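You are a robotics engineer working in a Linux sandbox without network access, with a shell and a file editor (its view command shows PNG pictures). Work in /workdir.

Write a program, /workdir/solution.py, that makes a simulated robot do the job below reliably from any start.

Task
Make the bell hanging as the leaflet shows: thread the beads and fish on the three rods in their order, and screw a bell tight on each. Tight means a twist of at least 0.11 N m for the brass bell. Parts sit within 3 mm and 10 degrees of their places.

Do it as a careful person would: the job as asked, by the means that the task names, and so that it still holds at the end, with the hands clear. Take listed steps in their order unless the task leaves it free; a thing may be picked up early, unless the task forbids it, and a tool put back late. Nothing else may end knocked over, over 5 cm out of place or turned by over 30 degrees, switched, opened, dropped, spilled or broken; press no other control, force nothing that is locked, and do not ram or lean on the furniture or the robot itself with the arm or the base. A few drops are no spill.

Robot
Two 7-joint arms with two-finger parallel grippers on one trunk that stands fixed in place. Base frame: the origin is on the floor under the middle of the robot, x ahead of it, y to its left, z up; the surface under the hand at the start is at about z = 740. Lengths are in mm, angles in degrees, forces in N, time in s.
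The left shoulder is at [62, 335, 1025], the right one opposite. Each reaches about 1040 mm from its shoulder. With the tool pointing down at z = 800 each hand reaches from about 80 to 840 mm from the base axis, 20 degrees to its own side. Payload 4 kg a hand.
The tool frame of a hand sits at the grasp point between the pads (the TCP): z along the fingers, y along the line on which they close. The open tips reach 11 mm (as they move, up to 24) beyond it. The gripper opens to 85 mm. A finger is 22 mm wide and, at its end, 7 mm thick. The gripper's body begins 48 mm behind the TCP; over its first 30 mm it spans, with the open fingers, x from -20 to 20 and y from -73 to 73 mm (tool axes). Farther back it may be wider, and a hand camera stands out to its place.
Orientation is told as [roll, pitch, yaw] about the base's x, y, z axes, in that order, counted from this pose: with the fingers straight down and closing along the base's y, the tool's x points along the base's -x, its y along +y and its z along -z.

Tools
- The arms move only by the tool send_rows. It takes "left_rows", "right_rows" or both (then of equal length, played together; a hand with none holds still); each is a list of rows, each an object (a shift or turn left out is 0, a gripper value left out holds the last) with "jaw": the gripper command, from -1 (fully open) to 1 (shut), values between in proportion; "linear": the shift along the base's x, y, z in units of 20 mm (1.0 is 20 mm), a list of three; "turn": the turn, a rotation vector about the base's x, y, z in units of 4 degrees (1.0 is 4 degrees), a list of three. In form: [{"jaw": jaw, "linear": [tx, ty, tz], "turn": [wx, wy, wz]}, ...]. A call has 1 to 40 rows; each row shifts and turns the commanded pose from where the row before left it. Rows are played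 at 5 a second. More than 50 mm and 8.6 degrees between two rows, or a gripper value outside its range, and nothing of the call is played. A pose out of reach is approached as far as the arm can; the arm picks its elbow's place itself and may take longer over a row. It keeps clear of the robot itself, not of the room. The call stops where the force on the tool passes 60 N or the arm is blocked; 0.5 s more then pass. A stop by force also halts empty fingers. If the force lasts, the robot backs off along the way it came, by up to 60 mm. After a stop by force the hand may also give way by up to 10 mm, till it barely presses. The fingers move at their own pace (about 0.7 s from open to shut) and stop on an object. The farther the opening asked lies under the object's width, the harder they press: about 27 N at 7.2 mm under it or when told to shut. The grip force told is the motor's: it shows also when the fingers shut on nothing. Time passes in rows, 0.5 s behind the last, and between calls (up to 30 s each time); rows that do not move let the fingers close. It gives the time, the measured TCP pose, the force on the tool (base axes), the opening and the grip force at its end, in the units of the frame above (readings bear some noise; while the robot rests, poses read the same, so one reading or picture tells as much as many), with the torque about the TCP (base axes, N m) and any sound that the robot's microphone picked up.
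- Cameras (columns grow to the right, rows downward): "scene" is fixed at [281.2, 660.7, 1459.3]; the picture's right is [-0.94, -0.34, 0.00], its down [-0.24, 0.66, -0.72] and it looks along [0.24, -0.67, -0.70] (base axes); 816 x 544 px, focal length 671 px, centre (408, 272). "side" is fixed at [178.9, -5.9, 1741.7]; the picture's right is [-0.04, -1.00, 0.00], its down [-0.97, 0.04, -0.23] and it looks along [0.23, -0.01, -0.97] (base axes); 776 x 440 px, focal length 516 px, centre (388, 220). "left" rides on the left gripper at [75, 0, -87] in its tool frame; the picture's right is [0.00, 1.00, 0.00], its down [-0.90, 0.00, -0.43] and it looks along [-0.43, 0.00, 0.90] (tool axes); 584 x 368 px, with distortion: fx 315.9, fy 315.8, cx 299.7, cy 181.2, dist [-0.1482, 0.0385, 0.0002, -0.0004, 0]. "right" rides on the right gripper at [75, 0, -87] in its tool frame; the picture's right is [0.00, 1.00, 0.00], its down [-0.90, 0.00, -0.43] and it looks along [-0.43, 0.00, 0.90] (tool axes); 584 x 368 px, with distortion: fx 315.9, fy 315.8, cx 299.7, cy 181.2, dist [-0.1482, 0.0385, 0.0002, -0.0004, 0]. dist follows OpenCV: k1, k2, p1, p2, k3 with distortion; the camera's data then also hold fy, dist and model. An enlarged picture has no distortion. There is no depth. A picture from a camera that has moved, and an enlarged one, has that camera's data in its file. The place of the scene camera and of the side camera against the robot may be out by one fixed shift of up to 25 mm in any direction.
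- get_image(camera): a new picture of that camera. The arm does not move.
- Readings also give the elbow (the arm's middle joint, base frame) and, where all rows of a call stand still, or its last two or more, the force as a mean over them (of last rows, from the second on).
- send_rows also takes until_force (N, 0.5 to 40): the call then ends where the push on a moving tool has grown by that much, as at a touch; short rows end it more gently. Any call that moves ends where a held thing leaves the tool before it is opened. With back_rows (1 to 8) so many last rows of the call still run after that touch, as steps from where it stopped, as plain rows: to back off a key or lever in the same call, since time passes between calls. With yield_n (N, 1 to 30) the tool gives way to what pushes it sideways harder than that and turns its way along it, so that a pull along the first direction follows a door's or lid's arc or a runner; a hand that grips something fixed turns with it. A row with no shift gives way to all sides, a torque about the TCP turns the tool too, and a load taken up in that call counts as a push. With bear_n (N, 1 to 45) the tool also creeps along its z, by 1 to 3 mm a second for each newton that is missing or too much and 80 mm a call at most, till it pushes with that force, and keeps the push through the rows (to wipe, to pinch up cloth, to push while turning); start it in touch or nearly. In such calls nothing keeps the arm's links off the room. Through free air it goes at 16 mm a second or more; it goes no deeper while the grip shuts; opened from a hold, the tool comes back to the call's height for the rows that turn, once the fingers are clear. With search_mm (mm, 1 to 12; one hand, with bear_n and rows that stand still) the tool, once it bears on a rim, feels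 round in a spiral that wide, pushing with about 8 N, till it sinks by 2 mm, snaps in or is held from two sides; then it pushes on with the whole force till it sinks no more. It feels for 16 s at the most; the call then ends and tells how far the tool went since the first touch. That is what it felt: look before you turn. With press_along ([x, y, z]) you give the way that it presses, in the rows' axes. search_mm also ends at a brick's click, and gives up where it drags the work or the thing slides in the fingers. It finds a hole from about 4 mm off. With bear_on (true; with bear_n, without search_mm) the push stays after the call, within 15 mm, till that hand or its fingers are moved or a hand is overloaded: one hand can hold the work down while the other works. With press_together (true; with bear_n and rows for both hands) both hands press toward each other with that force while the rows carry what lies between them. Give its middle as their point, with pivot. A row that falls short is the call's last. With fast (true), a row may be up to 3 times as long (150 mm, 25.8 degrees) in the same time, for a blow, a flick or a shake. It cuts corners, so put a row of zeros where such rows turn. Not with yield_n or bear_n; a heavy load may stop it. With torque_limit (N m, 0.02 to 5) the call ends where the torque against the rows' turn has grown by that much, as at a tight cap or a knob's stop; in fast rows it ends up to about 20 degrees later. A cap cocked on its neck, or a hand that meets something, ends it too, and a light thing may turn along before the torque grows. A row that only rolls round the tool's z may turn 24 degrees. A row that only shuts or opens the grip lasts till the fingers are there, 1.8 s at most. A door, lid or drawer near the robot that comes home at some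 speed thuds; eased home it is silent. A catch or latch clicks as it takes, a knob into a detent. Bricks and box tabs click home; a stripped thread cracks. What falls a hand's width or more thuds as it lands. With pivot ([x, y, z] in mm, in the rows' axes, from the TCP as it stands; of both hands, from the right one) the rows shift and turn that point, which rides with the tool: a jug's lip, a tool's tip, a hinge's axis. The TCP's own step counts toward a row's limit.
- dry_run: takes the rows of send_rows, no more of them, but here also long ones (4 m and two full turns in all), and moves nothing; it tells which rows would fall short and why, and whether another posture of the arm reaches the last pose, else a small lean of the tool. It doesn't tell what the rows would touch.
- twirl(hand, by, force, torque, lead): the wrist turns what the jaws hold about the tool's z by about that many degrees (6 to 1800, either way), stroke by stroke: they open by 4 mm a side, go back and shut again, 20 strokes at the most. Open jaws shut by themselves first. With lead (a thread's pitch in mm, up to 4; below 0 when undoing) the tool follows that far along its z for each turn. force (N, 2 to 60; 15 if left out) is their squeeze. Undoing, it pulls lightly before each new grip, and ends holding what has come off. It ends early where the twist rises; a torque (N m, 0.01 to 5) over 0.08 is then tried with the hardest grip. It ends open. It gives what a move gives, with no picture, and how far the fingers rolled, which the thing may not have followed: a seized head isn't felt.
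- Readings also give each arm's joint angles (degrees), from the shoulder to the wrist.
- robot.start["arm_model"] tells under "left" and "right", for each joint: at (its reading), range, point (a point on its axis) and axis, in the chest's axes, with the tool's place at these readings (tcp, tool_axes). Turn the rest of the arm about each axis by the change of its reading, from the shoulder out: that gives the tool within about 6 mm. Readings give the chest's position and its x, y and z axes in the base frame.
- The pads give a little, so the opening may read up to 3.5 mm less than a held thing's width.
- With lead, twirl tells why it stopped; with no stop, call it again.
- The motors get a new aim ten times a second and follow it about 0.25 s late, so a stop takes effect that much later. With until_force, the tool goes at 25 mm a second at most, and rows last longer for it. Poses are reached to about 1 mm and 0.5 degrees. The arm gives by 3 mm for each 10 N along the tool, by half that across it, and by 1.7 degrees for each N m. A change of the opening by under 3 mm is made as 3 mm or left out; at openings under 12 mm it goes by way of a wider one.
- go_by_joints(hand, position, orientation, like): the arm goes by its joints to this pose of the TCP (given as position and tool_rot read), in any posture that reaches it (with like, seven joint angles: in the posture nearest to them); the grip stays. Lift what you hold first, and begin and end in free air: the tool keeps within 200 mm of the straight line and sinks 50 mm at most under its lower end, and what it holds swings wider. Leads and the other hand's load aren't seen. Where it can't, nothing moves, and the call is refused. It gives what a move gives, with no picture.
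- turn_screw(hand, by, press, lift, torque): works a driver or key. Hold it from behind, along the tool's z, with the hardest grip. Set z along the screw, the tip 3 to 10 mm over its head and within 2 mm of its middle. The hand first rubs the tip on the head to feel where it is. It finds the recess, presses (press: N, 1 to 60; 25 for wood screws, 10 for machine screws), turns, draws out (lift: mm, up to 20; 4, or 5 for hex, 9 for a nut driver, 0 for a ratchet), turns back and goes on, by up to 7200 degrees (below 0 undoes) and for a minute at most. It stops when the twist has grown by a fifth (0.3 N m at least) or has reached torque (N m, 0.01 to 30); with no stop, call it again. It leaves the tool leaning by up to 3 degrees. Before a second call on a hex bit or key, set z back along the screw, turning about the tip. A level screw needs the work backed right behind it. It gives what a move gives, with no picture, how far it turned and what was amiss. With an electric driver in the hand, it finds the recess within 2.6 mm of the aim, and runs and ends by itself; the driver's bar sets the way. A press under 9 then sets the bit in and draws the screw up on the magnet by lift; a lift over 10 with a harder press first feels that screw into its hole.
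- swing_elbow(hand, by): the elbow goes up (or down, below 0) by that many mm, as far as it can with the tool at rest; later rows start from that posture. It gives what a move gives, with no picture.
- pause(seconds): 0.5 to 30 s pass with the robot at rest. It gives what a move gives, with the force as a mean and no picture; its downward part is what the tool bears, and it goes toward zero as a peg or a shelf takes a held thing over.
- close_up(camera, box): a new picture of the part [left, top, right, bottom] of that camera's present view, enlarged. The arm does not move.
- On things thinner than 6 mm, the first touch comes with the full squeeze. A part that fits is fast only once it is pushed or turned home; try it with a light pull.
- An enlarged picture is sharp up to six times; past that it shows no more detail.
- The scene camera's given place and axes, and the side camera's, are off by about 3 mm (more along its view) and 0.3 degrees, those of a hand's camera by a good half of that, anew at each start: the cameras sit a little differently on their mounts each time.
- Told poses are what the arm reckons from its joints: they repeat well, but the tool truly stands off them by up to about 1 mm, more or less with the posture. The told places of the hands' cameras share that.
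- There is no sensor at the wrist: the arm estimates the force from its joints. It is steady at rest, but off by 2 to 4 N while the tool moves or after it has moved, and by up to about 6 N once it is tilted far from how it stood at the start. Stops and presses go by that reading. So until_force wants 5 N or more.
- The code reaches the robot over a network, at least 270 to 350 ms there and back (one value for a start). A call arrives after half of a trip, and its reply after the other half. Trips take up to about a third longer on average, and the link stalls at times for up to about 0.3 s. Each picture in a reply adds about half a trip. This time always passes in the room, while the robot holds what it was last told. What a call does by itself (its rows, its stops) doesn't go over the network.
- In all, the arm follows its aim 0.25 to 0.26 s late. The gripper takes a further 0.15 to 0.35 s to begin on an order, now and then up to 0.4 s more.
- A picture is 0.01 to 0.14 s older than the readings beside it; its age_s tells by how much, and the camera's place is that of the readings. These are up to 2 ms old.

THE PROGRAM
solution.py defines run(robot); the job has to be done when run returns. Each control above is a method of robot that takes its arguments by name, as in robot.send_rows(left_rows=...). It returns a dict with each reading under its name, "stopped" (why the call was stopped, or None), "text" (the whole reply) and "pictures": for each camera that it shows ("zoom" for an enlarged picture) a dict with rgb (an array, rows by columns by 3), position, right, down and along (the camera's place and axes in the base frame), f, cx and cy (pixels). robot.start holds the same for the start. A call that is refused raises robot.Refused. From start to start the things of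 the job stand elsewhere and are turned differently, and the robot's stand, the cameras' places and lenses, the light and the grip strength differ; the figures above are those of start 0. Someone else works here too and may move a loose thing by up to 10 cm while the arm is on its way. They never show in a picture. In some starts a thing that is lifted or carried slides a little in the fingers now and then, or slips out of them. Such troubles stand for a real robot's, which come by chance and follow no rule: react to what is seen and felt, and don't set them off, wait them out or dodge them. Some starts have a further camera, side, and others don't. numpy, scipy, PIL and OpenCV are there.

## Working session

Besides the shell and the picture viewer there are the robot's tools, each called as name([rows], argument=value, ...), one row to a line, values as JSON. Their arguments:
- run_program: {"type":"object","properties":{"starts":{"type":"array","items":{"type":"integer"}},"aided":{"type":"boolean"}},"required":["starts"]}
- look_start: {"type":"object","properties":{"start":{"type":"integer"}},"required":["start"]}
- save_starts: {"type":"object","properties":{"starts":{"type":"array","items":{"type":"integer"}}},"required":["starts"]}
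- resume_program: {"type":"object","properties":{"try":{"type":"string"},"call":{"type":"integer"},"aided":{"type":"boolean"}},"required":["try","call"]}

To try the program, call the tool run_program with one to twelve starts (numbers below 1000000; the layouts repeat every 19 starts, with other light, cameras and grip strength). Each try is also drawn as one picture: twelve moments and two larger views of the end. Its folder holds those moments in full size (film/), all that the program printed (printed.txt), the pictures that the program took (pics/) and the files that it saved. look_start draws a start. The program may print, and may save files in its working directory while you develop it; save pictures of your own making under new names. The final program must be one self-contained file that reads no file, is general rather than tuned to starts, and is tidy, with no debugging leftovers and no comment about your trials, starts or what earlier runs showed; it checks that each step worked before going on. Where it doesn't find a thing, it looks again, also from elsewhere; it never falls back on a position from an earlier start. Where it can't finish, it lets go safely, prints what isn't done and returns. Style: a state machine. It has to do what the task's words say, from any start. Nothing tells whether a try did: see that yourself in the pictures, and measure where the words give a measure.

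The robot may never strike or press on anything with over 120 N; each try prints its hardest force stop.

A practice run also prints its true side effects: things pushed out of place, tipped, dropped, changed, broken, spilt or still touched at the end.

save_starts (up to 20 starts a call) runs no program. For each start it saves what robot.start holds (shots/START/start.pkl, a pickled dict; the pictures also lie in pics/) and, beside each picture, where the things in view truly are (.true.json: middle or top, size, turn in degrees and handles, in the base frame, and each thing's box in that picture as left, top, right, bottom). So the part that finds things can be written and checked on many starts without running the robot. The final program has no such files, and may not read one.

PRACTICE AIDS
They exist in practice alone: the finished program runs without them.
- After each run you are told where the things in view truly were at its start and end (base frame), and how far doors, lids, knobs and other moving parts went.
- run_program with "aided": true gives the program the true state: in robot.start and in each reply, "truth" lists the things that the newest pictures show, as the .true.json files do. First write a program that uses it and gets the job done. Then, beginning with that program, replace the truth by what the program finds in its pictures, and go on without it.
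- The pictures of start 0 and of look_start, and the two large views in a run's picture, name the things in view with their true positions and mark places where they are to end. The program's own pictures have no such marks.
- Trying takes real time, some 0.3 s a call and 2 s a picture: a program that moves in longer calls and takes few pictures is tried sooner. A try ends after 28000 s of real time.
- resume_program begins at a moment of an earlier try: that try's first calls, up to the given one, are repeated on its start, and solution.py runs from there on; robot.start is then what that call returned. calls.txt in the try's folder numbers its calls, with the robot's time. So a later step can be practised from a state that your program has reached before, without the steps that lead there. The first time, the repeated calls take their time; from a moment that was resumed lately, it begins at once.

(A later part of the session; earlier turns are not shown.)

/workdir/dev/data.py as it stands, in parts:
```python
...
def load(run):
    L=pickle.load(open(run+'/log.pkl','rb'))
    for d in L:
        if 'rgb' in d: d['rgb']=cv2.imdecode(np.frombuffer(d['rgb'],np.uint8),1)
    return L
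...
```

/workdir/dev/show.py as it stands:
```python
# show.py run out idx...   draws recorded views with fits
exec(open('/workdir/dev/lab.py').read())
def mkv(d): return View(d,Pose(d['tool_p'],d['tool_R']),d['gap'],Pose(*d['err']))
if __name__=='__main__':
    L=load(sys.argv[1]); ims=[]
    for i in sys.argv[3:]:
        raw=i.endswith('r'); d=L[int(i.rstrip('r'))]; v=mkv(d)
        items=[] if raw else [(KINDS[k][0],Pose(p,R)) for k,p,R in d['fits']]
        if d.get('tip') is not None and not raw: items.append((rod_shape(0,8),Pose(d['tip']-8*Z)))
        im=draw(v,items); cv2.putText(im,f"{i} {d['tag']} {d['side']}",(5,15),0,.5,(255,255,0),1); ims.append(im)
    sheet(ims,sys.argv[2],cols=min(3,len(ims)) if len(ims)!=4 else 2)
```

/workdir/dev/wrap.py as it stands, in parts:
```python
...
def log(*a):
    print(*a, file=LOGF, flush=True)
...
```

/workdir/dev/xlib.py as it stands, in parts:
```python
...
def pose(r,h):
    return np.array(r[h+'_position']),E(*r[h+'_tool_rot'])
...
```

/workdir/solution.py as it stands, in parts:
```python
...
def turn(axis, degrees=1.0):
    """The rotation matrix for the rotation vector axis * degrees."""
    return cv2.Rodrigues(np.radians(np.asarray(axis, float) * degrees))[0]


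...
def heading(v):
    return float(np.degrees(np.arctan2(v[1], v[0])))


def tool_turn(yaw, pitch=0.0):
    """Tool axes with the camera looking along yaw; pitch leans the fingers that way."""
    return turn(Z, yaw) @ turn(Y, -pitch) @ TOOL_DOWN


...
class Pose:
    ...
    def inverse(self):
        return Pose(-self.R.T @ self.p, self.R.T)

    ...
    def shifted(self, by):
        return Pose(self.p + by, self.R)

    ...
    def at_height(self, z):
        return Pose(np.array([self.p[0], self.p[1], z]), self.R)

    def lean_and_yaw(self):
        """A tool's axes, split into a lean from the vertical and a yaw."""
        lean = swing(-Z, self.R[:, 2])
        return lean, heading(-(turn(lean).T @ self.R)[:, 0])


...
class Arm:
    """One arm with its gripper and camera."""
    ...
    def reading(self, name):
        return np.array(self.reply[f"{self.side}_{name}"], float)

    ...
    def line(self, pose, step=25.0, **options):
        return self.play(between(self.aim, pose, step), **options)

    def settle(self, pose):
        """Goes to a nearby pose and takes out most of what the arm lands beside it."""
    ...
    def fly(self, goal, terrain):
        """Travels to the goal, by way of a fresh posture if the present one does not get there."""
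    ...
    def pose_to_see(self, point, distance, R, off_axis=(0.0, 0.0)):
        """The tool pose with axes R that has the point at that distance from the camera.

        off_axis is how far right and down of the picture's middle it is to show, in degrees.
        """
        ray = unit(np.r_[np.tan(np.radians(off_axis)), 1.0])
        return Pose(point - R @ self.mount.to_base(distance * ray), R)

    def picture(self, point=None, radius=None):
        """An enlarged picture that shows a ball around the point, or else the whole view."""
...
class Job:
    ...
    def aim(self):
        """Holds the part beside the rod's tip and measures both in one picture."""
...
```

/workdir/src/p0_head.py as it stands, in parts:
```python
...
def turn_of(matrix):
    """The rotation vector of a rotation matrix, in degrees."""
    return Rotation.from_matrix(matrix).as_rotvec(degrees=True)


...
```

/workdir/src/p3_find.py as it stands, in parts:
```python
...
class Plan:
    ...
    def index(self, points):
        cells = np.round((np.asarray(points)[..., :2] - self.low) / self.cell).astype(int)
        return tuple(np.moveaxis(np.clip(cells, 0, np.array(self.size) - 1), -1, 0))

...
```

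```bash
cd /workdir && for s in 54; do awk '/bell., .right/{f=1} f' runs/013_start$s/log.txt | grep -E "hold|rod|descent|settle|bell" | cut -c1-150 | head -42; done; echo; for s in 39 41 43 50 54; do echo $s; awk '/bell., .left/{f=1} f' runs/013_start$s/log.txt | grep -E "descent|twirl" | sed -e 's/the twist at the wrist rose to the//' | cut -c1-120| head -12; done
```

```text
CHOOSE #838 t=1476 ('bell', 'right')
    bell [ 417.1 -279.9  777.4] tilt 1 yaw 2 sh 0.64  -> right right cost 0.4 lean 1 yaw 92 slant 0 w 33+11 cpu 0.5
    bell [ 416.5 -278.8  778.3] tilt 2 yaw -1 sh 0.77 | true d=[1.5 1.2 0.3] yaw -90.0 tilt 0 -> right right cost 0.2 lean 2 yaw 89 slant 0 w 33+11 cp
    fit v184 bell [ 415.9 -279.   778.7] tilt 1 yaw -1 sh 0.85 moved [-0.6 -0.2  0.4] | true d=[0.9 1.  0.7] yaw -90.0 tilt 0
    hold v185 gap 33.2 held [ 1.9  1.3 22. ] d [ 1.9  1.3 -1.6] dturn [-0.3 -0.4 -0. ] slant 1 sh 0.90 | true d=[0.4 0.5 0.8] yaw -59.0 tilt 1
    rod right [451.3 -73.1 848.6] d [ 0.7 -0.5  0.6]
    settle calls 1 err(tool) [0.1 0.1 0.2] aim [0. 0. 0.] turn [ 0.1 -0.   0.2]
    descent STOP depth 0.0 lat(tool) [ 0.5 -0.6] F [-0.2  1.1  1.8]
    hold v186 gap 33.2 held [ 2.3  1.4 21.7] d [ 0.4  0.  -0.4] dturn [-0.2  0.4 -0. ] slant 1 sh 0.92 | true d=[1.4 0.3 1.9] yaw -59.0 tilt 0
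    rod right [451.6 -72.8 848.5] d [0.6 0.3 0.5]
    settle calls 1 err(tool) [0.  0.1 0.5] aim [0. 0. 0.] turn [-0. -0.  0.]
    descent STOP depth -0.5 lat(tool) [-0.2 -0.3] F [0.4 0.7 2. ]
    hold v187 gap 33.2 held [ 2.4  1.4 21.6] d [ 0.1  0.  -0.1] dturn [-0.   0.1 -0. ] slant 1 sh 0.92 | true d=[1.3 0.3 1.7] yaw -59.0 tilt 0
    rod right [451.4 -72.8 848.6] d [0.2 0.  0.6]
    settle calls 1 err(tool) [-0.1  0.2  0.8] aim [0. 0. 0.] turn [-0.  0.  0.]
    descent STOP depth 0.2 lat(tool) [-0.1  1. ] F [-0.5  0.6  1. ]
    hold v188 gap 33.2 held [ 2.4  1.4 21.6] d [ 0.  0. -0.] dturn [ 0.  0. -0.] slant 1 sh 0.92 | true d=[ 0.8 -0.1  1.5] yaw -59.0 tilt 0
    rod right [451.3 -72.8 848.4] d [0.3 0.1 0.4]
    settle calls 3 err(tool) [-0.5  0.6  0.2] aim [-0.2  0.9 -0.1] turn [0.  0.1 0. ]
    descent STOP depth 1.9 lat(tool) [0.8 0.9] F [ 0.8 -0.1  0.1]
    hold v189 gap 33.2 held [ 2.4  1.4 21.6] d [ 0. -0. -0.] dturn [ 0.   0.2 -0. ] slant 1 sh 0.92 | true d=[1.1 0.3 0.9] yaw -59.0 tilt 0
    rod right [451.3 -72.5 848.3] d [0.4 0.3 0.3]
    settle calls 3 err(tool) [ 0.  -0.4 -0.4] aim [1.4 0.3 0.6] turn [-0.1 -0.2 -0.1]
    descent STOP depth -0.8 lat(tool) [ 0.  -0.6] F [ 1.1 -0.4  1.5]
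    hold v190 gap 33.2 held [ 2.5  1.4 21.5] d [ 0. -0. -0.] dturn [ 0.  0. -0.] slant 1 sh 0.91 | true d=[1.2 0.3 1.2] yaw -59.0 tilt 0
    rod right [451.5 -72.5 848.4] d [0.7 0.1 0.4]
    settle calls 1 err(tool) [0.3 0.3 0.7] aim [0. 0. 0.] turn [-0.1 -0.1 -0.1]
    descent STOP depth -0.5 lat(tool) [ 0.6 -0.1] F [ 0.9 -1.3  1.1]
    hold v191 gap 33.2 held [ 2.5  1.4 21.5] d [-0.  0. -0.] dturn [ 0.  0. -0.] slant 1 sh 0.92 | true d=[1.  0.8 1. ] yaw -59.0 tilt 1
    rod right [451.4 -72.3 848.3] d [0.2 0.2 0.3]
    settle calls 3 err(tool) [ 0.3 -0.5 -0.6] aim [ 0.7 -0.6 -0.6] turn [ 0.4 -0.1 -0. ]
    descent STOP depth -0.7 lat(tool) [ 0.2 -0.3] F [0.  0.4 2.4]
    hold v192 gap 33.2 held [ 2.5  1.4 21.5] d [ 0. -0.  0.] dturn [ 0.  0. -0.] slant 1 sh 0.92 | true d=[1.4 0.3 1.2] yaw -59.0 tilt 0
    rod right [451.7 -72.6 848.5] d [ 0.7 -0.2  0.5]
    settle calls 1 err(tool) [0.1 0.3 0.2] aim [0. 0. 0.] turn [-0.1  0.1 -0. ]
    descent STOP depth -0.7 lat(tool) [0.3 0.1] F [ 0.5 -0.2  2.2]
    hold v193 gap 33.2 held [ 2.5  1.4 21.5] d [ 0.   0.  -0.1] dturn [-0.   0.1 -0. ] slant 1 sh 0.91 | true d=[1.5 0.4 1.8] yaw -59.0 tilt 0
    rod right [451.7 -72.4 848.5] d [0.4 0.2 0.5]
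    settle calls 3 err(tool) [-0.2  0.4  0.1] aim [ 0.4 -0.1  0.1] turn [-0.1  0.1  0. ]
    descent STOP depth -0.4 lat(tool) [ 0.4 -0.5] F [0.6 0.4 1.2]
    hold v194 gap 33.2 held [ 2.5  1.4 21.4] d [ 0.  -0.  -0.1] dturn [ 0.   0.1 -0. ] slant 1 sh 0.91 | true d=[1.1 0.5 1.9] yaw -59.0 tilt 1
    rod right [451.6 -72.3 848.2] d [0.3 0.1 0.2]

39
    descent ok depth 4.8 lat(tool) [0.5 0.2] F [ 0.7 -0.9 -0.7]
    stop twirl #523 None [700.6 100.1 885.9] [ 0.1  0.1 -1. ] {'fingers rolled': 720.0, 'strokes': 6} 
    stop twirl #524 None [700.7  99.7 883.7] [-0.8 -1.7 -1.7] {'fingers rolled': 720.0, 'strokes': 6} 
    stop twirl #525  torque asked for [700.7  99.3 884.1] [-0.3 -1.  -0.2] {'fingers rolled': 2.0, 'strokes': 2} 
    descent ok depth 5.4 lat(tool) [0.3 0.6] F [2.3 1.1 0. ]
    stop twirl #568 None [699.1 -81.1 884. ] [ 1.5  1.2 -0.4] {'fingers rolled': 720.0, 'strokes': 5} 
    stop twirl #569 None [699.5 -79.6 882.6] [ 1.8  1.5 -2. ] {'fingers rolled': 720.0, 'strokes': 5} 
    stop twirl #570  torque asked for [699.4 -80.3 882.6] [ 2.  -0.2 -0.8] {'fingers rolled': 11.0, 'strokes': 2} 
    descent ok depth 0.9 lat(tool) [ 0.6 -0.2] F [0.1 0.  5.3]
    stop twirl #611 None [695.4  17.  933.5] [ 0.1 -1.1 -0.4] {'fingers rolled': 720.0, 'strokes': 6} 
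    stop twirl #612 None [695.3  22.9 939.7] [-0.6 -0.8 -0.3] {'fingers rolled': 720.0, 'strokes': 6} 
    stop twirl #613  torque asked for [695.1  22.8 940. ] [ 0.4 -1.8 -0.2] {'fingers rolled': 13.0, 'strokes': 2} 
41
    descent ok depth 4.1 lat(tool) [0.1 0.2] F [0.7 1.5 5.5]
    stop twirl #498 None [450.8 100.5 883.2] [1.  1.3 0.8] {'fingers rolled': 720.0, 'strokes': 6} 
    stop twirl #499 None [450.  102.2 881.7] [-0.7  0.9  0.5] {'fingers rolled': 720.0, 'strokes': 6} 
    stop twirl #500  torque asked for [450.7 101.9 881.9] [ 0.9  1.2 -0.5] {'fingers rolled': 11.0, 'strokes': 2} 
    descent STOP depth 3.4 lat(tool) [ 0.  -0.3] F [-1.3  1.9 -0.4]
    stop twirl #552 None [450.6 -78.7 884.8] [ 0.4  0.7 -0.5] {'fingers rolled': 720.0, 'strokes': 5} 
    stop twirl #553 None [449.4 -78.6 883.3] [-0.5  0.2 -1.5] {'fingers rolled': 720.0, 'strokes': 6} 
    stop twirl #554  torque asked for [449.9 -78.8 883.6] [ 0.5  2.6 -1.7] {'fingers rolled': 2.0, 'strokes': 2} 
    descent STOP depth 0.8 lat(tool) [0.2 0.9] F [-0.7  0.3  0.6]
    descent STOP depth 0.4 lat(tool) [0.8 0.3] F [ 0.   1.4 -0.8]
    descent ok depth 3.7 lat(tool) [-0.6  0.7] F [-2.1  0.3  5.1]
    stop twirl #633 None [450.6  11.1 930.1] [-0.2 -0.1 -0.3] {'fingers rolled': 720.0, 'strokes': 5} 
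43
    descent ok depth 4.1 lat(tool) [ 0.6 -0.2] F [0.8 1.4 2.3]
    stop twirl #459 None [450.5 149.  883.6] [ 1.5 -0.8 -1.5] {'fingers rolled': 720.0, 'strokes': 6} 
    stop twirl #460 None [450.2 149.2 882.5] [ 2.4 -0.2 -1.2] {'fingers rolled': 720.0, 'strokes': 6} 
    stop twirl #461  torque asked for [450.6 149.8 883.2] [ 2.2  0.9 -2.1] {'fingers rolled': 22.0, 'strokes': 2} 
    descent ok depth 3.8 lat(tool) [ 0.2 -0.4] F [-2.5  0.   6.2]
    stop twirl #503 None [450.1 -31.3 884.2] [-1.7 -0.4  2.1] {'fingers rolled': 720.0, 'strokes': 5} 
    stop twirl #504 None [450.  -32.3 883.7] [-1.1 -1.3  2.5] {'fingers rolled': 720.0, 'strokes': 5} 
    stop twirl #505  torque asked for [449.6 -32.3 883.7] [-1.6 -1.6  2.7] {'fingers rolled': 11.0, 'strokes': 2} 
    descent ok depth 5.0 lat(tool) [-0.8 -1. ] F [-0.3  1.3  4.4]
    stop twirl #570 None [449.9  58.3 929.8] [-1.4 -1.   1.6] {'fingers rolled': 720.0, 'strokes': 5} 
    stop twirl #571 None [450.1  58.4 929. ] [-1.   0.   2.2] {'fingers rolled': 720.0, 'strokes': 5} 
    stop twirl #572  torque asked for [450.4  57.9 929. ] [-1.5 -0.3  1. ] {'fingers rolled': 28.0, 'strokes': 2} 
50
    descent ok depth 4.5 lat(tool) [-0.1  0.2] F [-0.6  2.   3.2]
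    stop twirl #500 None [449.2 101.8 883.4] [-1.   0.5  0.1] {'fingers rolled': 720.0, 'strokes': 5} 
    stop twirl #501 None [449.3 101.1 881.4] [-1.2  0.8  0.8] {'fingers rolled': 720.0, 'strokes': 5} 
    stop twirl #502  torque asked for [449.7 101.6 881.4] [-1.4  0.5  0.7] {'fingers rolled': 2.0, 'strokes': 2} 
    descent ok depth 4.5 lat(tool) [1.  0.1] F [-0.8  0.2  2.1]
    stop twirl #542 None [448.9 -78.1 883. ] [-0.1  0.6  0.2] {'fingers rolled': 720.0, 'strokes': 5} 
    stop twirl #543 None [448.7 -77.8 882.6] [-0.9  0.7 -0.6] {'fingers rolled': 720.0, 'strokes': 6} 
    stop twirl #544  torque asked for [449.1 -77.7 882.8] [-0.5  1.4 -1.5] {'fingers rolled': 11.0, 'strokes': 2} 
    descent ok depth 4.6 lat(tool) [0.8 1.1] F [ 0.3 -1.7  3.2]
    stop twirl #583 None [449.4  11.8 929.4] [ 0.   0.8 -0.7] {'fingers rolled': 720.0, 'strokes': 5} 
    stop twirl #584 None [449.2  11.3 927.4] [-1.9  1.6  0. ] {'fingers rolled': 720.0, 'strokes': 5} 
    stop twirl #585  torque asked for [449.1  11.9 927.6] [-1.2  0.6  0.7] {'fingers rolled': 28.0, 'strokes': 2} 
54
    descent ok depth 2.8 lat(tool) [-0.2  0.4] F [ 1.3 -0.4  3.2]
    stop twirl #834 None [450.8 107.2 883.3] [0.4 0.5 0.7] {'fingers rolled': 720.0, 'strokes': 5} 
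    stop twirl #835 None [451.  106.4 883. ] [ 1.4  0.8 -0.2] {'fingers rolled': 720.0, 'strokes': 5} 
    stop twirl #836  torque asked for [451.  105.9 883.1] [ 0.2  0.1 -0.2] {'fingers rolled': 18.0, 'strokes': 2} 
    descent STOP depth 0.0 lat(tool) [ 0.5 -0.6] F [-0.2  1.1  1.8]
    descent STOP depth -0.5 lat(tool) [-0.2 -0.3] F [0.4 0.7 2. ]
    descent STOP depth 0.2 lat(tool) [-0.1  1. ] F [-0.5  0.6  1. ]
    descent STOP depth 1.9 lat(tool) [0.8 0.9] F [ 0.8 -0.1  0.1]
    descent STOP depth -0.8 lat(tool) [ 0.  -0.6] F [ 1.1 -0.4  1.5]
    descent STOP depth -0.5 lat(tool) [ 0.6 -0.1] F [ 0.9 -1.3  1.1]
    descent STOP depth -0.7 lat(tool) [ 0.2 -0.3] F [0.  0.4 2.4]
    descent STOP depth -0.7 lat(tool) [0.3 0.1] F [ 0.5 -0.2  2.2]
```

```bash
cd /workdir && cat > dev/step.sh <<'E'
#!/bin/bash
# step.sh run step : log lines of one step (0-based)
awk -v n=$2 '/^NEXT/{c++} c==n' runs/$1/log.txt | grep -v -E "settle|^(LOOK|GRASP|AIM|THREAD|NEXT|CHECK) " | cut -c1-${3:-190}
E
chmod +x dev/step.sh; echo 54/3; dev/step.sh 013_start54 3 | grep -v "!!" | head -24; echo 54/9; dev/step.sh 013_start54 9 | grep -v "!!"| head -16; echo 50; grep -E "fit.*green fish \[4[45]" runs/013_start50/log.txt | cut -c1-150; grep -E "fit.*orange fish \[4[45]" runs/013_start4[13]/log.txt | cut -c1-170
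```

```text
54/3
CHOOSE #162 t=312 ('green fish', 'left')
    green fish [335.3   4.6 766.4] tilt 2 yaw 133 sh 0.68  -> right left cost 1.8 lean 2 yaw 133 slant 0 w 14+11 cpu 0.3
    green fish [336.    4.6 762.7] tilt 0 yaw 132 sh 0.85 | true d=[1.  1.6 0.7] yaw 132.0 tilt 0 -> right left cost 0.7 lean 0 yaw 132 slant 0 w 14+11 cpu 3.6
    fit v41 green fish [335.7   4.5 762.9] tilt 0 yaw 132 sh 0.95 moved [-0.3 -0.1  0.3] | true d=[0.7 1.5 0.9] yaw 132.0 tilt 0
    hold v42 gap 14.1 held [ 2.3  1.3 22.8] d [ 0.3  1.3 -0. ] dturn [ 0.1 -0.   0.2] slant 0 sh 0.86 | true d=[0.1 1.  0.7] yaw -91.0 tilt 0
    rod left [450.7 101.8 847.7] d [ 0.   1.1 -0.3]
SET_DOWN #184 t=354 
    hold v43 gap 14.1 held [ 2.2  1.2 22.9] d [-0.1 -0.   0.1] dturn [-0.   0.2  0.1] slant 0 sh 0.87 | true d=[0.1 0.9 0.6] yaw -91.0 tilt 0
CHOOSE #190 t=365 ('green fish', 'left')
    green fish [331.5  -3.7 763. ] tilt 0 yaw -90 sh 0.00  -> right left cost 0.0 lean 0 yaw -90 slant 0 w 14+11 cpu 0.3
    green fish [330.9  -2.8 764.9] tilt 1 yaw -90 sh 0.82 | true d=[0.9 2.2 2.9] yaw -90.0 tilt 0 -> right left cost 0.1 lean 1 yaw -90 slant 0 w 14+11 cpu 2.6
    fit v47 green fish [330.8  -1.9 764.4] tilt 1 yaw -90 sh 0.89 moved [-0.1  0.8 -0.3] | true d=[0.8 3.1 2.4] yaw -90.0 tilt 0
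    hold v48 gap 14.1 held [ 1.4  1.3 24.4] d [-0.6  1.3  1.6] dturn [ 0.5 -1.3 -0. ] slant 1 sh 0.90 | true d=[0.4 1.5 2.3] yaw -90.0 tilt 1
    rod left [450.8 101.9 847.6] d [ 0.1  0.1 -0.4]
SET_DOWN #209 t=392 
    hold v49 gap 14.1 held [ 1.1  1.2 25.6] d [-0.3 -0.1  1.2] dturn [0.2 2.6 0.2] slant 1 sh 0.93 | true d=[0.3 1.2 0.8] yaw -90.0 tilt 1
CHOOSE #215 t=404 ('green fish', 'left')
    green fish [331.5  -4.7 763. ] tilt 0 yaw -90 sh 0.00  -> right left cost 0.0 lean 0 yaw -90 slant 0 w 14+11 cpu 0.2
    green fish [331.5  -4.  763.1] tilt 0 yaw -90 sh 0.87 | true d=[0.5 2.  1.1] yaw -90.0 tilt 0 -> right left cost 0.0 lean 0 yaw -90 slant 0 w 14+11 cpu 2.4
    fit v53 green fish [331.3  -4.2 763.1] tilt 1 yaw -90 sh 0.94 moved [-0.3 -0.2  0.1] | true d=[0.3 1.8 1.1] yaw -90.0 tilt 0
    hold v54 gap 14.1 held [ 2.4  1.3 24.6] d [0.4 1.3 1.8] dturn [ 0.3 -2.1 -0.3] slant 2 sh 0.79 | true d=[0.2 2.4 3.8] yaw -90.0 tilt 3
    rod left [450.6 102.  847.8] d [-0.3  0.2 -0.2]
SET_DOWN #234 t=430 
    hold v55 gap 14.1 held [ 2.   1.3 27. ] d [-0.4 -0.1  2.3] dturn [-0.1  5.6  0.2] slant 4 sh 0.88 | true d=[0.  2.  0.8] yaw -90.0 tilt 3
54/9
CHOOSE #450 t=763 ('blue fish', 'middle')
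    blue fish [343.4  93.2 762.2] tilt 2 yaw -146 sh 0.78  -> right middle cost 0.5 lean 2 yaw -146 slant 0 w 14+11 cpu 0.2
    blue fish [344.1  93.6 763.5] tilt 0 yaw -146 sh 0.85 | true d=[1.1 1.6 1.5] yaw -146.0 tilt 0 -> right middle cost 0.3 lean 0 yaw -146 slant 0 w 14+11 cpu 2.0
    fit v100 blue fish [344.5  93.5 763.3] tilt 1 yaw -146 sh 0.94 moved [ 0.4 -0.  -0.2] | true d=[1.5 1.5 1.3] yaw -146.0 tilt 0
    hold v101 gap 14.1 held [ 0.6  1.5 22.9] d [-1.4  1.5  0.1] dturn [ 0.7 -4.1 -0.1] slant 4 sh 0.71 | true d=[0.3 2.9 6.9] yaw -90.0 tilt 3
    rod middle [450.4  15.6 893.9] d [ 0.1  0.8 -0.1]
SET_DOWN #469 t=792 
    hold v102 gap 14.1 held [ 0.6  1.6 22.6] d [ 0.   0.1 -0.3] dturn [ 0.4 -0.7 -0. ] slant 5 sh 0.72 | true d=[0.4 2.9 7.4] yaw -90.0 tilt 3
    stop send_rows #473 stopped in row 8 (right hand): the force on the tool changed by as much as was asked; the commanded pose now l [330.6   0.9 792.2] [0.1 0.  2.4] {} 
CHOOSE #475 t=802 ('blue fish', 'middle')
    blue fish [331.5  -4.7 763. ] tilt 0 yaw -90 sh 0.00  -> right middle cost 0.0 lean 0 yaw -90 slant 0 w 14+11 cpu 0.2
    blue fish [331.6  -1.8 763.4] tilt 0 yaw -90 sh 0.86 | true d=[0.6 1.2 1.4] yaw -90.0 tilt 0 -> right middle cost 0.0 lean 0 yaw -90 slant 0 w 14+11 cpu 1.8
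    fit v106 blue fish [331.4  -1.7 763.2] tilt 1 yaw -90 sh 0.94 moved [-0.2  0.1 -0.2] | true d=[0.4 1.3 1.2] yaw -90.0 tilt 0
    hold v107 gap 14.1 held [ 1.3  1.2 23. ] d [-0.7  1.2  0.2] dturn [ 0.6 -0.5 -0.1] slant 1 sh 0.85 | true d=[0.8 0.9 1.2] yaw -90.0 tilt 1
    rod middle [450.4  15.4 894. ] d [ 0.3 -0.4 -0. ]
SET_DOWN #494 t=828 
50
    fit v43 green fish [449.4  95.2 809.1] tilt 0 yaw -90 sh 0.85 moved [-0.   0.9  0.7] | true d=[-0.6  0.2  1.1] yaw -90.0 tilt 0
    fit v65 green fish [447.5 -83.9 809. ] tilt 0 yaw -90 sh 0.83 moved [-0.6 -0.4  0.5] | true d=[-1.5  0.1  1. ] yaw -90.0 tilt 180
runs/013_start41/log.txt:    fit v55 orange fish [450.5   5.9 809.4] tilt 0 yaw -94 sh 0.75 moved [-0.1  0.1  0.9] | true d=[0.5 1.9 1.4] yaw -94.0 tilt 0
runs/013_start43/log.txt:    fit v50 orange fish [450.5  55.3 808.5] tilt 0 yaw -82 sh 0.70 moved [-0.4 -0.1  0. ] | true d=[0.5 0.3 0.5] yaw -82.0 tilt 0
```

```bash
cd /workdir && cat > dev/yaws.py <<'E'
import pickle,sys,numpy as np
for r in sys.argv[1:]:
    L=pickle.load(open(r+'/log.pkl','rb')); H={}
    for d in L:
        for t in d['truth'] or []:
            if 'fish' in t['name'] and 'strip' not in t['name'] and t['centre'][2]>800 and d['bar'] is not None:
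                o=np.array(t['centre'])-d['bar'][0]
                if abs(o[0])>8 or not (abs(t['centre'][2]-808)<1.5 or abs(t['centre'][2]-854)<1.5): continue
                k=(t['name'][:5],int(round(o[1]/90))); h=H.setdefault(k,[])
                if not h or abs(h[-1][2]-t['yaw'])>1: h.append((d['step'],d['tag'],t['yaw']))
    print(r,{k:' '.join(f'{s}{t[0]}:{y:.0f}' for s,t,y in h) for k,h in H.items()})
E
python dev/yaws.py runs/013_*; dev/step.sh 013_start48 8 | head -8; dev/step.sh 013_start39 4 | head; dev/step.sh 013_start39 6 | head -12; dev/step.sh 013_start41 12 | head -8;  dev/step.sh 013_start43 13 | head -10
```

```text
runs/013_start39 {('green', 1): '3c:-90', ('orang', 0): '4c:-88', ('green', -1): '5c:-90', ('blue ', 0): '9c:-90'}
runs/013_start41 {('green', 1): '3c:-90', ('orang', 0): '4c:-94', ('green', -1): '5c:-90', ('blue ', 0): '9c:-90'}
runs/013_start43 {('green', 1): '3c:-90', ('orang', 0): '4c:-82', ('green', -1): '5c:-90', ('blue ', 0): '9c:-90'}
runs/013_start48 {('green', 1): '3c:-90', ('orang', 0): '4c:-91', ('green', -1): '5c:-90'}
runs/013_start50 {('green', 1): '3c:-90 12l:-79', ('orang', 0): '4c:-90', ('green', -1): '5c:-90', ('blue ', 0): '9c:-90'}
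runs/013_start54 {('green', 1): '3c:-91', ('orang', 0): '4c:-90', ('green', -1): '5c:-90', ('blue ', 0): '9c:-91'}
CHOOSE #349 t=662 ('yellow bead', 'right')
    !! choose -> SEARCH
SEARCH #349 t=662 ('yellow bead', 'right')
    loose 6 
    !! search -> CHOOSE
CHOOSE #353 t=682 ('yellow bead', 'right')
    !! choose -> SEARCH
SEARCH #353 t=682 ('yellow bead', 'right')
CHOOSE #206 t=463 ('orange fish', 'middle')
    !! choose -> SEARCH
SEARCH #206 t=463 ('orange fish', 'middle')
    loose 10 
    !! search -> CHOOSE
CHOOSE #210 t=471 ('orange fish', 'middle')
    orange fish [690.4 223.4 771. ] tilt 1 yaw -13 sh 0.84  -> left middle cost 4.7 lean 20 yaw 167 slant 20 w 14+11 cpu 1.0
    orange fish [689.3 223.  772. ] tilt 0 yaw -13 sh 0.82 | true d=[ 0.3  1.  -0. ] yaw -13.0 tilt 0 -> left middle cost 3.8 lean 20 yaw 167 slant 20 w 14+11 cpu 2.4
    fit v48 orange fish [689.2 222.8 772.4] tilt 0 yaw -13 sh 0.88 moved [-0.1 -0.2  0.5] | true d=[0.2 0.8 0.4] yaw -13.0 tilt 0
    hold v49 gap 13.9 held [ 0.1  0.5 28.8] d [-2.   0.5  6.7] dturn [ 0.6  5.3 -0.3] slant 15 sh 0.64 | true d=[-0.3  0.5 -7.3] yaw -89.0 tilt 0
CHOOSE #279 t=600 ('yellow bead', 'left')
    yellow bead [ 631.  -205.9  754.6] tilt 1 yaw -4 sh 0.80  -> right left cost 4.6 lean 19 yaw -94 slant 20 w 21+11 cpu 7.9
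    yellow bead [ 629.1 -204.5  756. ] tilt 0 yaw 1 sh 0.80 | true d=[-0.9  0.5 -0. ] yaw -90.0 tilt 0 -> right left cost 3.8 lean 20 yaw -89 slant 20 w 21+11 cpu 7.7
    fit v60 yellow bead [ 628.5 -204.3  756. ] tilt 0 yaw 1 sh 0.05 moved [-0.6  0.3 -0. ] | true d=[ 15.5 -54.3  -0. ] yaw -84.0 tilt 0
    !! grasp -> LOOK
    !! look -> SEARCH
SEARCH #299 t=641 ('yellow bead', 'left')
    loose 8 
    !! search -> CHOOSE
CHOOSE #303 t=650 ('yellow bead', 'left')
    yellow bead [ 612.1 -148.8  755. ] tilt 4 yaw 1 sh 0.74  -> left left cost 5.3 lean 9 yaw 150 slant 10 w 21+11 cpu 10.6
    yellow bead [ 612.6 -149.4  756.7] tilt 1 yaw -1 sh 0.84 | true d=[-0.4  0.6  0.7] yaw -84.0 tilt 0 -> left left cost 2.6 lean 10 yaw 149 slant 10 w 21+11 cpu 4.1
CHOOSE #502 t=993 ('bell', 'right')
    bell [ 336.4 -239.6  768.6] tilt 6 yaw 1 sh 0.86  -> left right cost 2.7 lean 6 yaw 62 slant 0 w 33+11 cpu 2.9
    bell [ 335.2 -241.7  769.2] tilt 1 yaw -2 sh 0.83 | true d=[ 0.2 -0.7  1.2] yaw -118.0 tilt 0 -> right right cost 2.4 lean 1 yaw -92 slant 0 w 33+11 cpu 2.8
    fit v102 bell [ 336.5 -239.   769.3] tilt 0 yaw -2 sh 0.82 moved [1.4 2.7 0.1] | true d=[1.5 2.  1.3] yaw -118.0 tilt 0
    !! grasp -> LOOK
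    bell [ 336.3 -239.   769.3] tilt 1 yaw -0 sh 0.76 | true d=[1.3 2.  1.3] yaw -118.0 tilt 0 -> right right cost 1.4 lean 1 yaw -90 slant 0 w 33+11 cpu 3.0
    fit v106 bell [ 336.  -238.8  769.6] tilt 0 yaw -1 sh 0.80 moved [-0.3  0.2  0.3] | true d=[1.  2.2 1.6] yaw -118.0 tilt 0
    hold v107 gap 33.2 held [-0.1  0.3 24.5] d [-0.1  0.3  0.8] dturn [-0.  -0.2 -0. ] slant 0 sh 0.81 | true d=[1.2 3.4 1.6] yaw -127.0 tilt 0
CHOOSE #507 t=1103 ('bell', 'middle')
    bell [ 273.2 -259.2  764.1] tilt 2 yaw 1 sh 0.51  -> right middle cost 3.7 lean 18 yaw -164 slant 20 w 33+11 cpu 3.6
    bell [ 273.2 -257.6  768.2] tilt 1 yaw 5 sh 0.48 | true d=[ -4.8 -94.6   5.2] yaw -1.0 tilt 64 -> right middle cost 2.7 lean 20 yaw -160 slant 20 w 33+11 cpu 4.8
    fit v102 bell [ 274.9 -257.5  768.1] tilt 1 yaw 5 sh 0.04 moved [ 1.7  0.1 -0.1] | true d=[ -3.1 -94.5   5.1] yaw -1.0 tilt 64
    !! grasp -> LOOK
    !! look -> SEARCH
SEARCH #527 t=1139 ('bell', 'middle')
    loose 1 
    !! search -> CHOOSE
CHOOSE #531 t=1149 ('bell', 'middle')
```

```bash
cd /workdir && awk '/bell., .right/{f=1} f' runs/013_start54/log.txt | grep -E "^(AIM|THREAD)" | head -4; sed -n '856,872p' runs/013_start54/calls.txt | cut -c1-160; python dev/show.py runs/013_start54 view/a.png 185r 101r 101 54r 42r 42; python - <<'E'
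import pickle
L=pickle.load(open('/workdir/runs/013_start54/log.pkl','rb'))
for t in L[185]['truth']: print(t)
E
```

```text
AIM #854 t=1501 
THREAD #857 t=1506 
AIM #861 t=1512 
THREAD #864 t=1515 
856 1505.7 s send_rows
857 1506.0 s close_up
858 1507.7 s send_rows
859 1508.7 s send_rows
860 1511.0 s send_rows
861 1512.4 s send_rows
862 1513.1 s dry_run
863 1515.3 s send_rows
864 1515.6 s close_up
865 1517.2 s send_rows
866 1518.2 s send_rows
867 1520.4 s send_rows
868 1521.6 s send_rows
869 1522.3 s dry_run
870 1524.5 s send_rows
871 1524.8 s close_up
872 1526.7 s send_rows
{'name': 'red barrel bead', 'centre': [451.0, 106.0, 785.0], 'size': [22.0, 22.0, 17.0], 'yaw': -56.0, 'tilt': 0, 'foot_top_z': [777.0, 794.0]}
{'name': 'green fish', 'centre': [451.0, -79.0, 808.0], 'size': [57.0, 14.0, 29.0], 'yaw': -90.0, 'tilt': 0, 'foot_top_z': [794.0, 823.0]}
{'name': 'yellow barrel bead', 'centre': [450.0, 107.0, 831.0], 'size': [22.0, 22.0, 17.0], 'yaw': -108.0, 'tilt': 0, 'foot_top_z': [823.0, 840.0]}
{'name': 'yellow barrel bead', 'centre': [451.0, -74.0, 831.0], 'size': [22.0, 22.0, 17.0], 'yaw': 91.0, 'tilt': 0, 'foot_top_z': [823.0, 840.0]}
{'name': 'orange fish', 'centre': [451.0, 11.0, 808.0], 'size': [57.0, 14.0, 29.0], 'yaw': -90.0, 'tilt': 0, 'foot_top_z': [794.0, 823.0]}
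{'name': 'white barrel bead', 'centre': [451.0, 17.0, 831.0], 'size': [22.0, 22.0, 17.0], 'yaw': -22.0, 'tilt': 0, 'foot_top_z': [823.0, 840.0]}
{'name': 'blue fish', 'centre': [450.0, 11.0, 854.0], 'size': [57.0, 14.0, 29.0], 'yaw': -91.0, 'tilt': 0, 'foot_top_z': [840.0, 869.0]}
{'name': 'red barrel bead', 'centre': [451.0, 17.0, 877.0], 'size': [22.0, 22.0, 17.0], 'yaw': -102.0, 'tilt': 180, 'foot_top_z': [869.0, 886.0]}
{'name': 'red barrel bead', 'centre': [450.0, -74.0, 785.0], 'size': [22.0, 22.0, 17.0], 'yaw': -6.0, 'tilt': 0, 'foot_top_z': [777.0, 794.0]}
{'name': 'green fish', 'centre': [450.0, 101.0, 808.0], 'size': [57.0, 14.0, 29.0], 'yaw': -91.0, 'tilt': 0, 'foot_top_z': [794.0, 823.0]}
{'name': 'yellow barrel bead', 'centre': [450.0, 17.0, 785.0], 'size': [22.0, 22.0, 17.0], 'yaw': -38.0, 'tilt': 0, 'foot_top_z': [777.0, 794.0]}
{'name': 'brass bell', 'centre': [325.0, -275.0, 778.0], 'size': [34.0, 34.0, 40.0], 'yaw': 35.0, 'tilt': 0, 'foot_top_z': [758.0, 798.0]}
{'name': 'brass bell', 'centre': [437.0, -47.0, 880.0], 'size': [34.0, 34.0, 40.0], 'yaw': -59.0, 'tilt': 1, 'foot_top_z': [860.0, 900.0]}
{'name': 'brass bell', 'centre': [450.0, 106.0, 860.0], 'size': [34.0, 34.0, 40.0], 'yaw': -134.0, 'tilt': 0, 'foot_top_z': [840.0, 880.0]}
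{'name': 'hanging bar', 'centre': [450.0, 16.0, 825.0], 'size': [281.0, 40.0, 137.0], 'yaw': -90.0, 'tilt': 0, 'foot_top_z': [757.0, 894.0]}
{'name': 'bar holder', 'centre': [450.0, 10.0, 758.0], 'size': [150.0, 90.0, 21.0], 'yaw': -90.0, 'tilt': 0, 'foot_top_z': [748.0, 769.0]}
```

View /workdir/view/a.png

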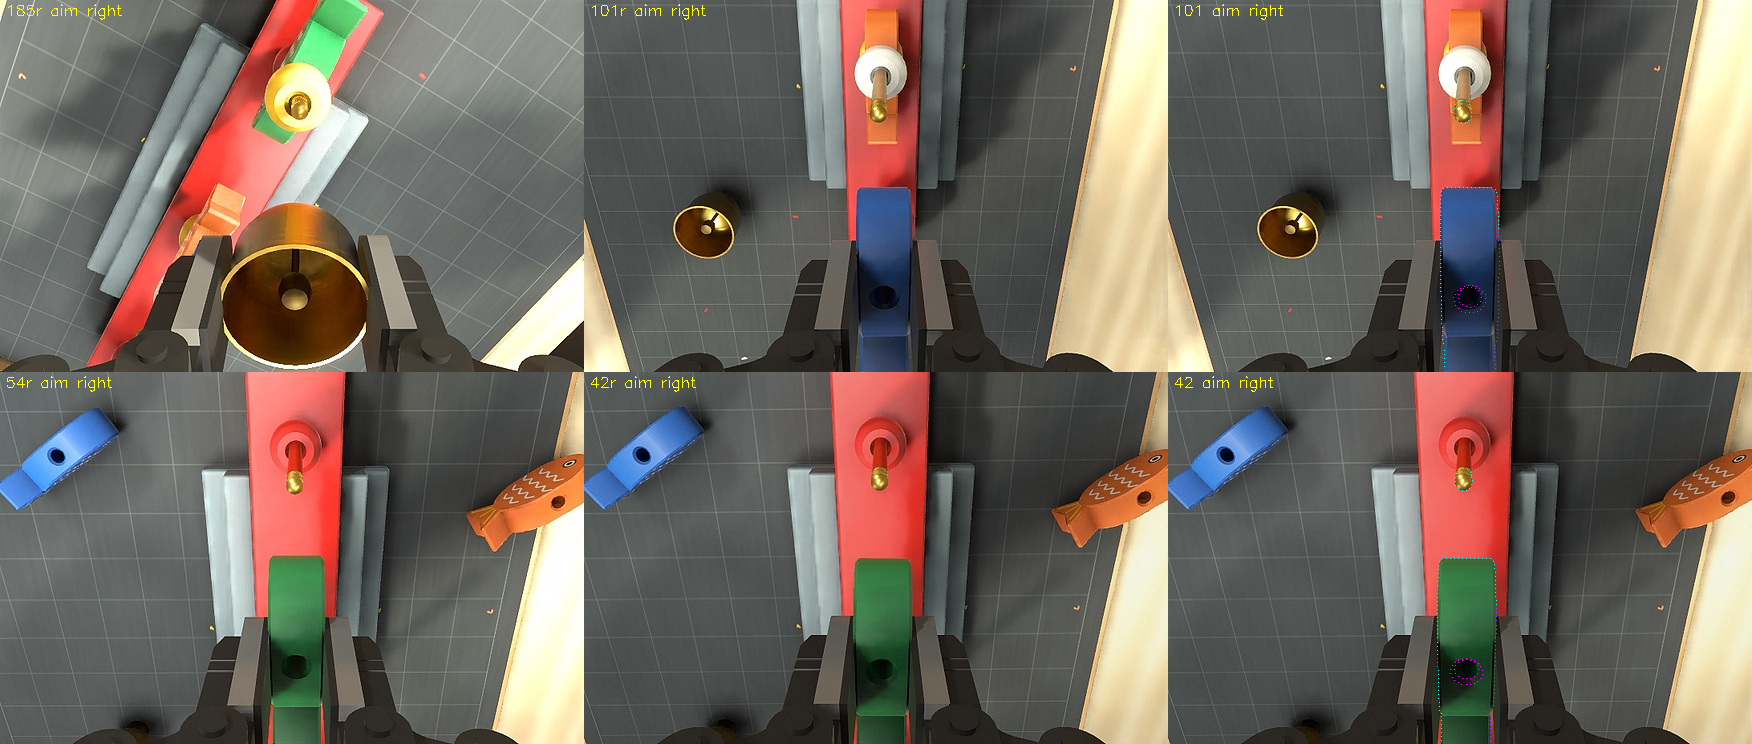

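```bash
cd /workdir && cat > /tmp/mkexp.py <<'E'
import glob,pickle,sys,numpy as np
s="\n\n\n".join(open(f).read() for f in sorted(glob.glob('/workdir/src/p*.py')))
st=pickle.load(open('/workdir/shots/16/start.pkl','rb'))
L=pickle.load(open('/workdir/runs/013_start54/log.pkl','rb')); d=L[185]
s+=f"\nMODEL={st['arm_model']!r}\nERR=({d['err'][0].tolist()},{d['err'][1].tolist()})\nTIP={d['tip'].tolist()}\nFIT=({d['fits'][0][1].tolist()},{d['fits'][0][2].tolist()})\n"
s+='''
class Fake:
    def __init__(s,r): s.r=r
    def __getattr__(s,n): return getattr(s.r,n)
def run(robot):
    np.set_printoptions(precision=1,suppress=True,linewidth=200)
    st=dict(robot.send_rows(right_rows=[{}])); st['pictures']={c:robot.get_image(camera=c)['pictures'][c] for c in('left','right')}; st['arm_model']=MODEL
    f=Fake(robot); f.start=st
    a=Arm(f,'right'); b=Arm(f,'left')
    held=a.pose.inverse()@Pose(np.array(FIT[0]),np.array(FIT[1])); tip=np.array(TIP)
    yaw=heading(np.array(FIT[1])[:,0]); print('q',a.q,a.pose.lean_and_yaw())
    T=Pose(tip+20*Z,turn(Z,yaw))@held.inverse()
    def truth(r): return [(t['name'][:6],t['centre'],t['tilt']) for t in r.get('truth',[]) if np.linalg.norm(np.array(t['centre'])-tip)<30 or 'hanging' in t['name']]
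    seen=False
    for pitch,dist in((45,260),(35,300),(25,330)):
        try: b.fly(b.pose_to_see(tip,dist,tool_turn(-50,pitch),(0,-22)),None); seen=True; break
        except Blocked as e: print(e)
    for off in [(0,0),(-1,0),(0,-1),(-1,-1),(1,1),(-2,0),(-2,-1),(0,2),(1,-1),(2,0)]:
        t=T.shifted(np.r_[off,0])
        a.line(t.shifted(10*Z)); a.settle(t.shifted(4*Z))
        stop=a.line(a.aim.shifted(-10*Z),1.5,until_force=8)
        v=b.picture(tip,25); cv2.imwrite(f'side_{off[0]}_{off[1]}.png',(v.rgb[...,::-1]*255).astype('u1'))
        r=robot.close_up(camera='right',box=[150,50,450,240])
        print(off,bool(stop),'at',a.pose.p-T.p,truth(r),a.reading('ft_force'),a.reading('torque')*100)
        if T.p[2]-a.pose.p[2]>3: break
        a.line(a.aim.at_height(T.p[2]+10),4)
'''
open('/workdir/solution.py','w').write(s)
E
python /tmp/mkexp.py
```

```text
(no output)
```

resume_program(try="runs/013_start54", call=857, aided=true)

```text
start 54: the program ran to its end; ended at 1539 s after 19 calls; force stops 0; side effects: bh bell is still touched; picture: runs/014_start54/film.png
truly, at the start (base frame, mm): red barrel bead middle [333.0, -179.0, 756.0], turned -65.0 degrees; green fish middle [565.0, 260.0, 762.0], turned -162.0 degrees; yellow barrel bead middle [339.0, 278.0, 756.0], turned -117.0 degrees; yellow barrel bead middle [376.0, -179.0, 756.0], turned 84.0 degrees; orange fish middle [563.0, 71.0, 762.0], turned -145.0 degrees; white barrel bead middle [400.0, -136.0, 756.0], turned -15.0 degrees; blue fish middle [343.0, 92.0, 762.0], turned -146.0 degrees; red barrel bead middle [568.0, 374.0, 750.0], turned -14.0 degrees; red barrel bead middle [276.0, -232.0, 756.0], turned -12.0 degrees; green fish middle [335.0, 3.0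, 762.0], turned 132.0 degrees; yellow barrel bead middle [534.0, -3.0, 756.0], turned -61.0 degrees; brass bell middle [325.0, -275.0, 778.0], turned 35.0 degrees; brass bell middle [415.0, -280.0, 778.0], turned -90.0 degrees; brass bell middle [348.0, -84.0, 768.0], turned -112.0 degrees; hanging bar middle [450.0, 10.0, 825.0], turned -90.0 degrees; bar holder middle [450.0, 10.0, 758.0], turned -90.0 degrees
truly, at the end (base frame, mm): red barrel bead middle [451.0, 106.0, 785.0], turned -56.0 degrees; green fish middle [451.0, -79.0, 808.0], turned -90.0 degrees; yellow barrel bead middle [450.0, 107.0, 831.0], turned -108.0 degrees; yellow barrel bead middle [451.0, -74.0, 831.0], turned 91.0 degrees; orange fish middle [451.0, 11.0, 808.0], turned -90.0 degrees; white barrel bead middle [451.0, 17.0, 831.0], turned -22.0 degrees; blue fish middle [450.0, 11.0, 854.0], turned -91.0 degrees; red barrel bead middle [451.0, 17.0, 877.0], turned -102.0 degrees; red barrel bead middle [450.0, -73.0, 785.0], turned -6.0 degrees; green fish middle [450.0, 101.0, 808.0], turned -91.0 degrees; yellow barrel bead middle [450.0, 17.0, 785.0], turned -38.0 degrees; brass bell middle [325.0, -275.0, 778.0], turned 35.0 degrees; brass bell middle [451.0, -74.0, 863.0], turned -59.0 degrees; brass bell middle [450.0, 106.0, 860.0], turned -134.0 degrees; hanging bar middle [450.0, 16.0, 825.0], turned -90.0 degrees; bar holder middle [450.0, 10.0, 758.0], turned -90.0 degrees
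q [ 47.8  30.5  16.4  94.3  -9.7  56.7 -88.4] (array([-0.1,  0. ,  0. ]), 119.89991273349308)
fell short
fell short
no way there
(0, 0) False at [-0.  -0.2 -4.7] [('yellow', [451.0, -74.0, 831.0], 0), ('brass ', [451.0, -74.0, 863.0], 0), ('hangin', [450.0, 16.0, 825.0], 0)] [ 2.7 -0.5  0.7] [-19.  21.  20.]
```

```bash
cd /workdir && python - <<'E'
s=open('/tmp/mkexp.py').read()
i=s.index("    seen=False"); j=s.index("'''\nopen(")
s=s[:i]+'''    print('reading',a.pose.p,'held',held.p); p0=a.pose; a.picture(tip,40); print('from picture',a.pose.p,turn_of(a.pose.R@p0.R.T)*10,'orig',TOOLP)
    for off in [(0,0),(.7,0),(-.7,0),(0,.7),(0,-.7),(1.4,0),(-1.4,0),(0,1.4),(0,-1.4),(0,0),(2,0),(-2,0),(0,2),(0,-2),(0,0)]:
        t=T.shifted(np.r_[off,0])
        a.line(t.shifted(10*Z)); a.settle(t.shifted(4*Z)); F=a.reading('ft_force')
        stop=a.line(a.aim.at_height(T.p[2]-2),1.5,until_force=8)
        print(off,bool(stop),'at',a.pose.p-T.p,a.reading('ft_force')-F,truth(a.reply)[1:2])
        a.line(a.aim.at_height(T.p[2]+10),4)
'''+s[j:]
s=s.replace('\\nTIP=',"\\nTOOLP={d['tool_p'].round(1).tolist()}\\nTIP=")
open('/tmp/mkexp.py','w').write(s)
E
python /tmp/mkexp.py
```

```text
(no output)
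```

resume_program(try="runs/013_start54", call=857, aided=true)

```text
start 54: the program ran to its end; ended at 1605 s after 81 calls; force stops 0; side effects: bh bell is still touched; picture: runs/015_start54/film.png
truly, at the start (base frame, mm): red barrel bead middle [333.0, -179.0, 756.0], turned -65.0 degrees; green fish middle [565.0, 260.0, 762.0], turned -162.0 degrees; yellow barrel bead middle [339.0, 278.0, 756.0], turned -117.0 degrees; yellow barrel bead middle [376.0, -179.0, 756.0], turned 84.0 degrees; orange fish middle [563.0, 71.0, 762.0], turned -145.0 degrees; white barrel bead middle [400.0, -136.0, 756.0], turned -15.0 degrees; blue fish middle [343.0, 92.0, 762.0], turned -146.0 degrees; red barrel bead middle [568.0, 374.0, 750.0], turned -14.0 degrees; red barrel bead middle [276.0, -232.0, 756.0], turned -12.0 degrees; green fish middle [335.0, 3.0, 762.0], turned 132.0 degrees; yellow barrel bead middle [534.0, -3.0, 756.0], turned -61.0 degrees; brass bell middle [325.0, -275.0, 778.0], turned 35.0 degrees; brass bell middle [415.0, -280.0, 778.0], turned -90.0 degrees; brass bell middle [348.0, -84.0, 768.0], turned -112.0 degrees; hanging bar middle [450.0, 10.0, 825.0], turned -90.0 degrees; bar holder middle [450.0, 10.0, 758.0], turned -90.0 degrees
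truly, at the end (base frame, mm): green fish middle [451.0, -79.0, 808.0], turned -90.0 degrees; yellow barrel bead middle [451.0, -74.0, 831.0], turned 91.0 degrees; orange fish middle [451.0, 11.0, 808.0], turned -90.0 degrees; blue fish middle [450.0, 11.0, 854.0], turned -91.0 degrees; red barrel bead middle [451.0, 17.0, 877.0], turned -102.0 degrees; red barrel bead middle [450.0, -74.0, 785.0], turned -6.0 degrees; green fish middle [450.0, 101.0, 808.0], turned -91.0 degrees; yellow barrel bead middle [450.0, 17.0, 785.0], turned -38.0 degrees; brass bell middle [325.0, -275.0, 778.0], turned 35.0 degrees; brass bell middle [451.0, -74.0, 879.0], turned -59.0 degrees; brass bell middle [450.0, 106.0, 860.0], turned -134.0 degrees; hanging bar middle [450.0, 16.0, 825.0], turned -90.0 degrees; bar holder middle [450.0, 10.0, 758.0], turned -90.0 degrees; black project board middle [415.0, 10.0, 744.0], turned -90.0 degrees; bell peg strip middle [415.0, -280.0, 757.0], turned -90.0 degrees; bell hanging leaflet middle [741.0, 21.0, 873.0], turned -82.0 degrees
q [ 47.8  30.5  16.4  94.3  -9.7  56.7 -88.4] (array([-0.1,  0. ,  0. ]), 119.89991273349308)
reading [436.1 -45.6 903.3] held [ 1.4 -0.7 22.5]
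from picture [436.1 -45.5 903.3] [ 0.  -0.1  0. ] orig [437.5, -44.2, 902.8]
(0, 0) False at [-0.1  0.3 -2. ] [ 0.3 -0.4  0.8] [('brass ', [450.0, -73.0, 866.0], 0)]
(0.7, 0) False at [ 0.3 -0.3 -1.9] [1.2 0.  0.9] [('brass ', [451.0, -74.0, 866.0], 0)]
(-0.7, 0) False at [-0.9 -0.5 -2. ] [-0.1 -1.1  0.4] [('brass ', [450.0, -74.0, 866.0], 0)]
(0, 0.7) False at [ 0.2  0.4 -1.6] [-0.5 -1.2 -0.3] [('brass ', [451.0, -73.0, 866.0], 0)]
(0, -0.7) False at [ 0.3 -0.7 -2.2] [-0.6  1.3  0.4] [('brass ', [451.0, -74.0, 866.0], 0)]
(1.4, 0) False at [ 1.6  0.1 -1.3] [-1.  -0.3  1.3] [('brass ', [452.0, -74.0, 867.0], 0)]
(-1.4, 0) False at [-1.7  0.1 -1.4] [-0.5  0.6  0.6] [('brass ', [449.0, -74.0, 867.0], 0)]
(0, 1.4) False at [-0.   1.2 -1.3] [-0.8  0.8  0.6] [('brass ', [451.0, -73.0, 867.0], 0)]
(0, -1.4) False at [-0.  -1.7 -1.1] [ 1.  -0.7 -0.2] [('brass ', [451.0, -75.0, 867.0], 0)]
(0, 0) False at [-0.5 -0.8 -1.2] [ 0.  -0.1  0.3] [('brass ', [450.0, -75.0, 867.0], 0)]
(2, 0) False at [ 2.3  0.  -0.4] [-1.   0.5  1. ] [('brass ', [453.0, -74.0, 867.0], 0)]
(-2, 0) False at [-1.8  0.1 -0.9] [-0.7  0.   0.7] [('brass ', [449.0, -74.0, 867.0], 0)]
(0, 2) False at [-0.6  2.  -0.7] [0.3 0.  0.7] [('brass ', [450.0, -72.0, 867.0], 0)]
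(0, -2) False at [-0.4 -2.  -1. ] [-1.4  0.4  0.7] [('brass ', [450.0, -76.0, 867.0], 0)]
(0, 0) False at [ 0.4  0.  -0.9] [ 0.3  0.7 -0.6] [('brass ', [451.0, -74.0, 867.0], 0)]
```

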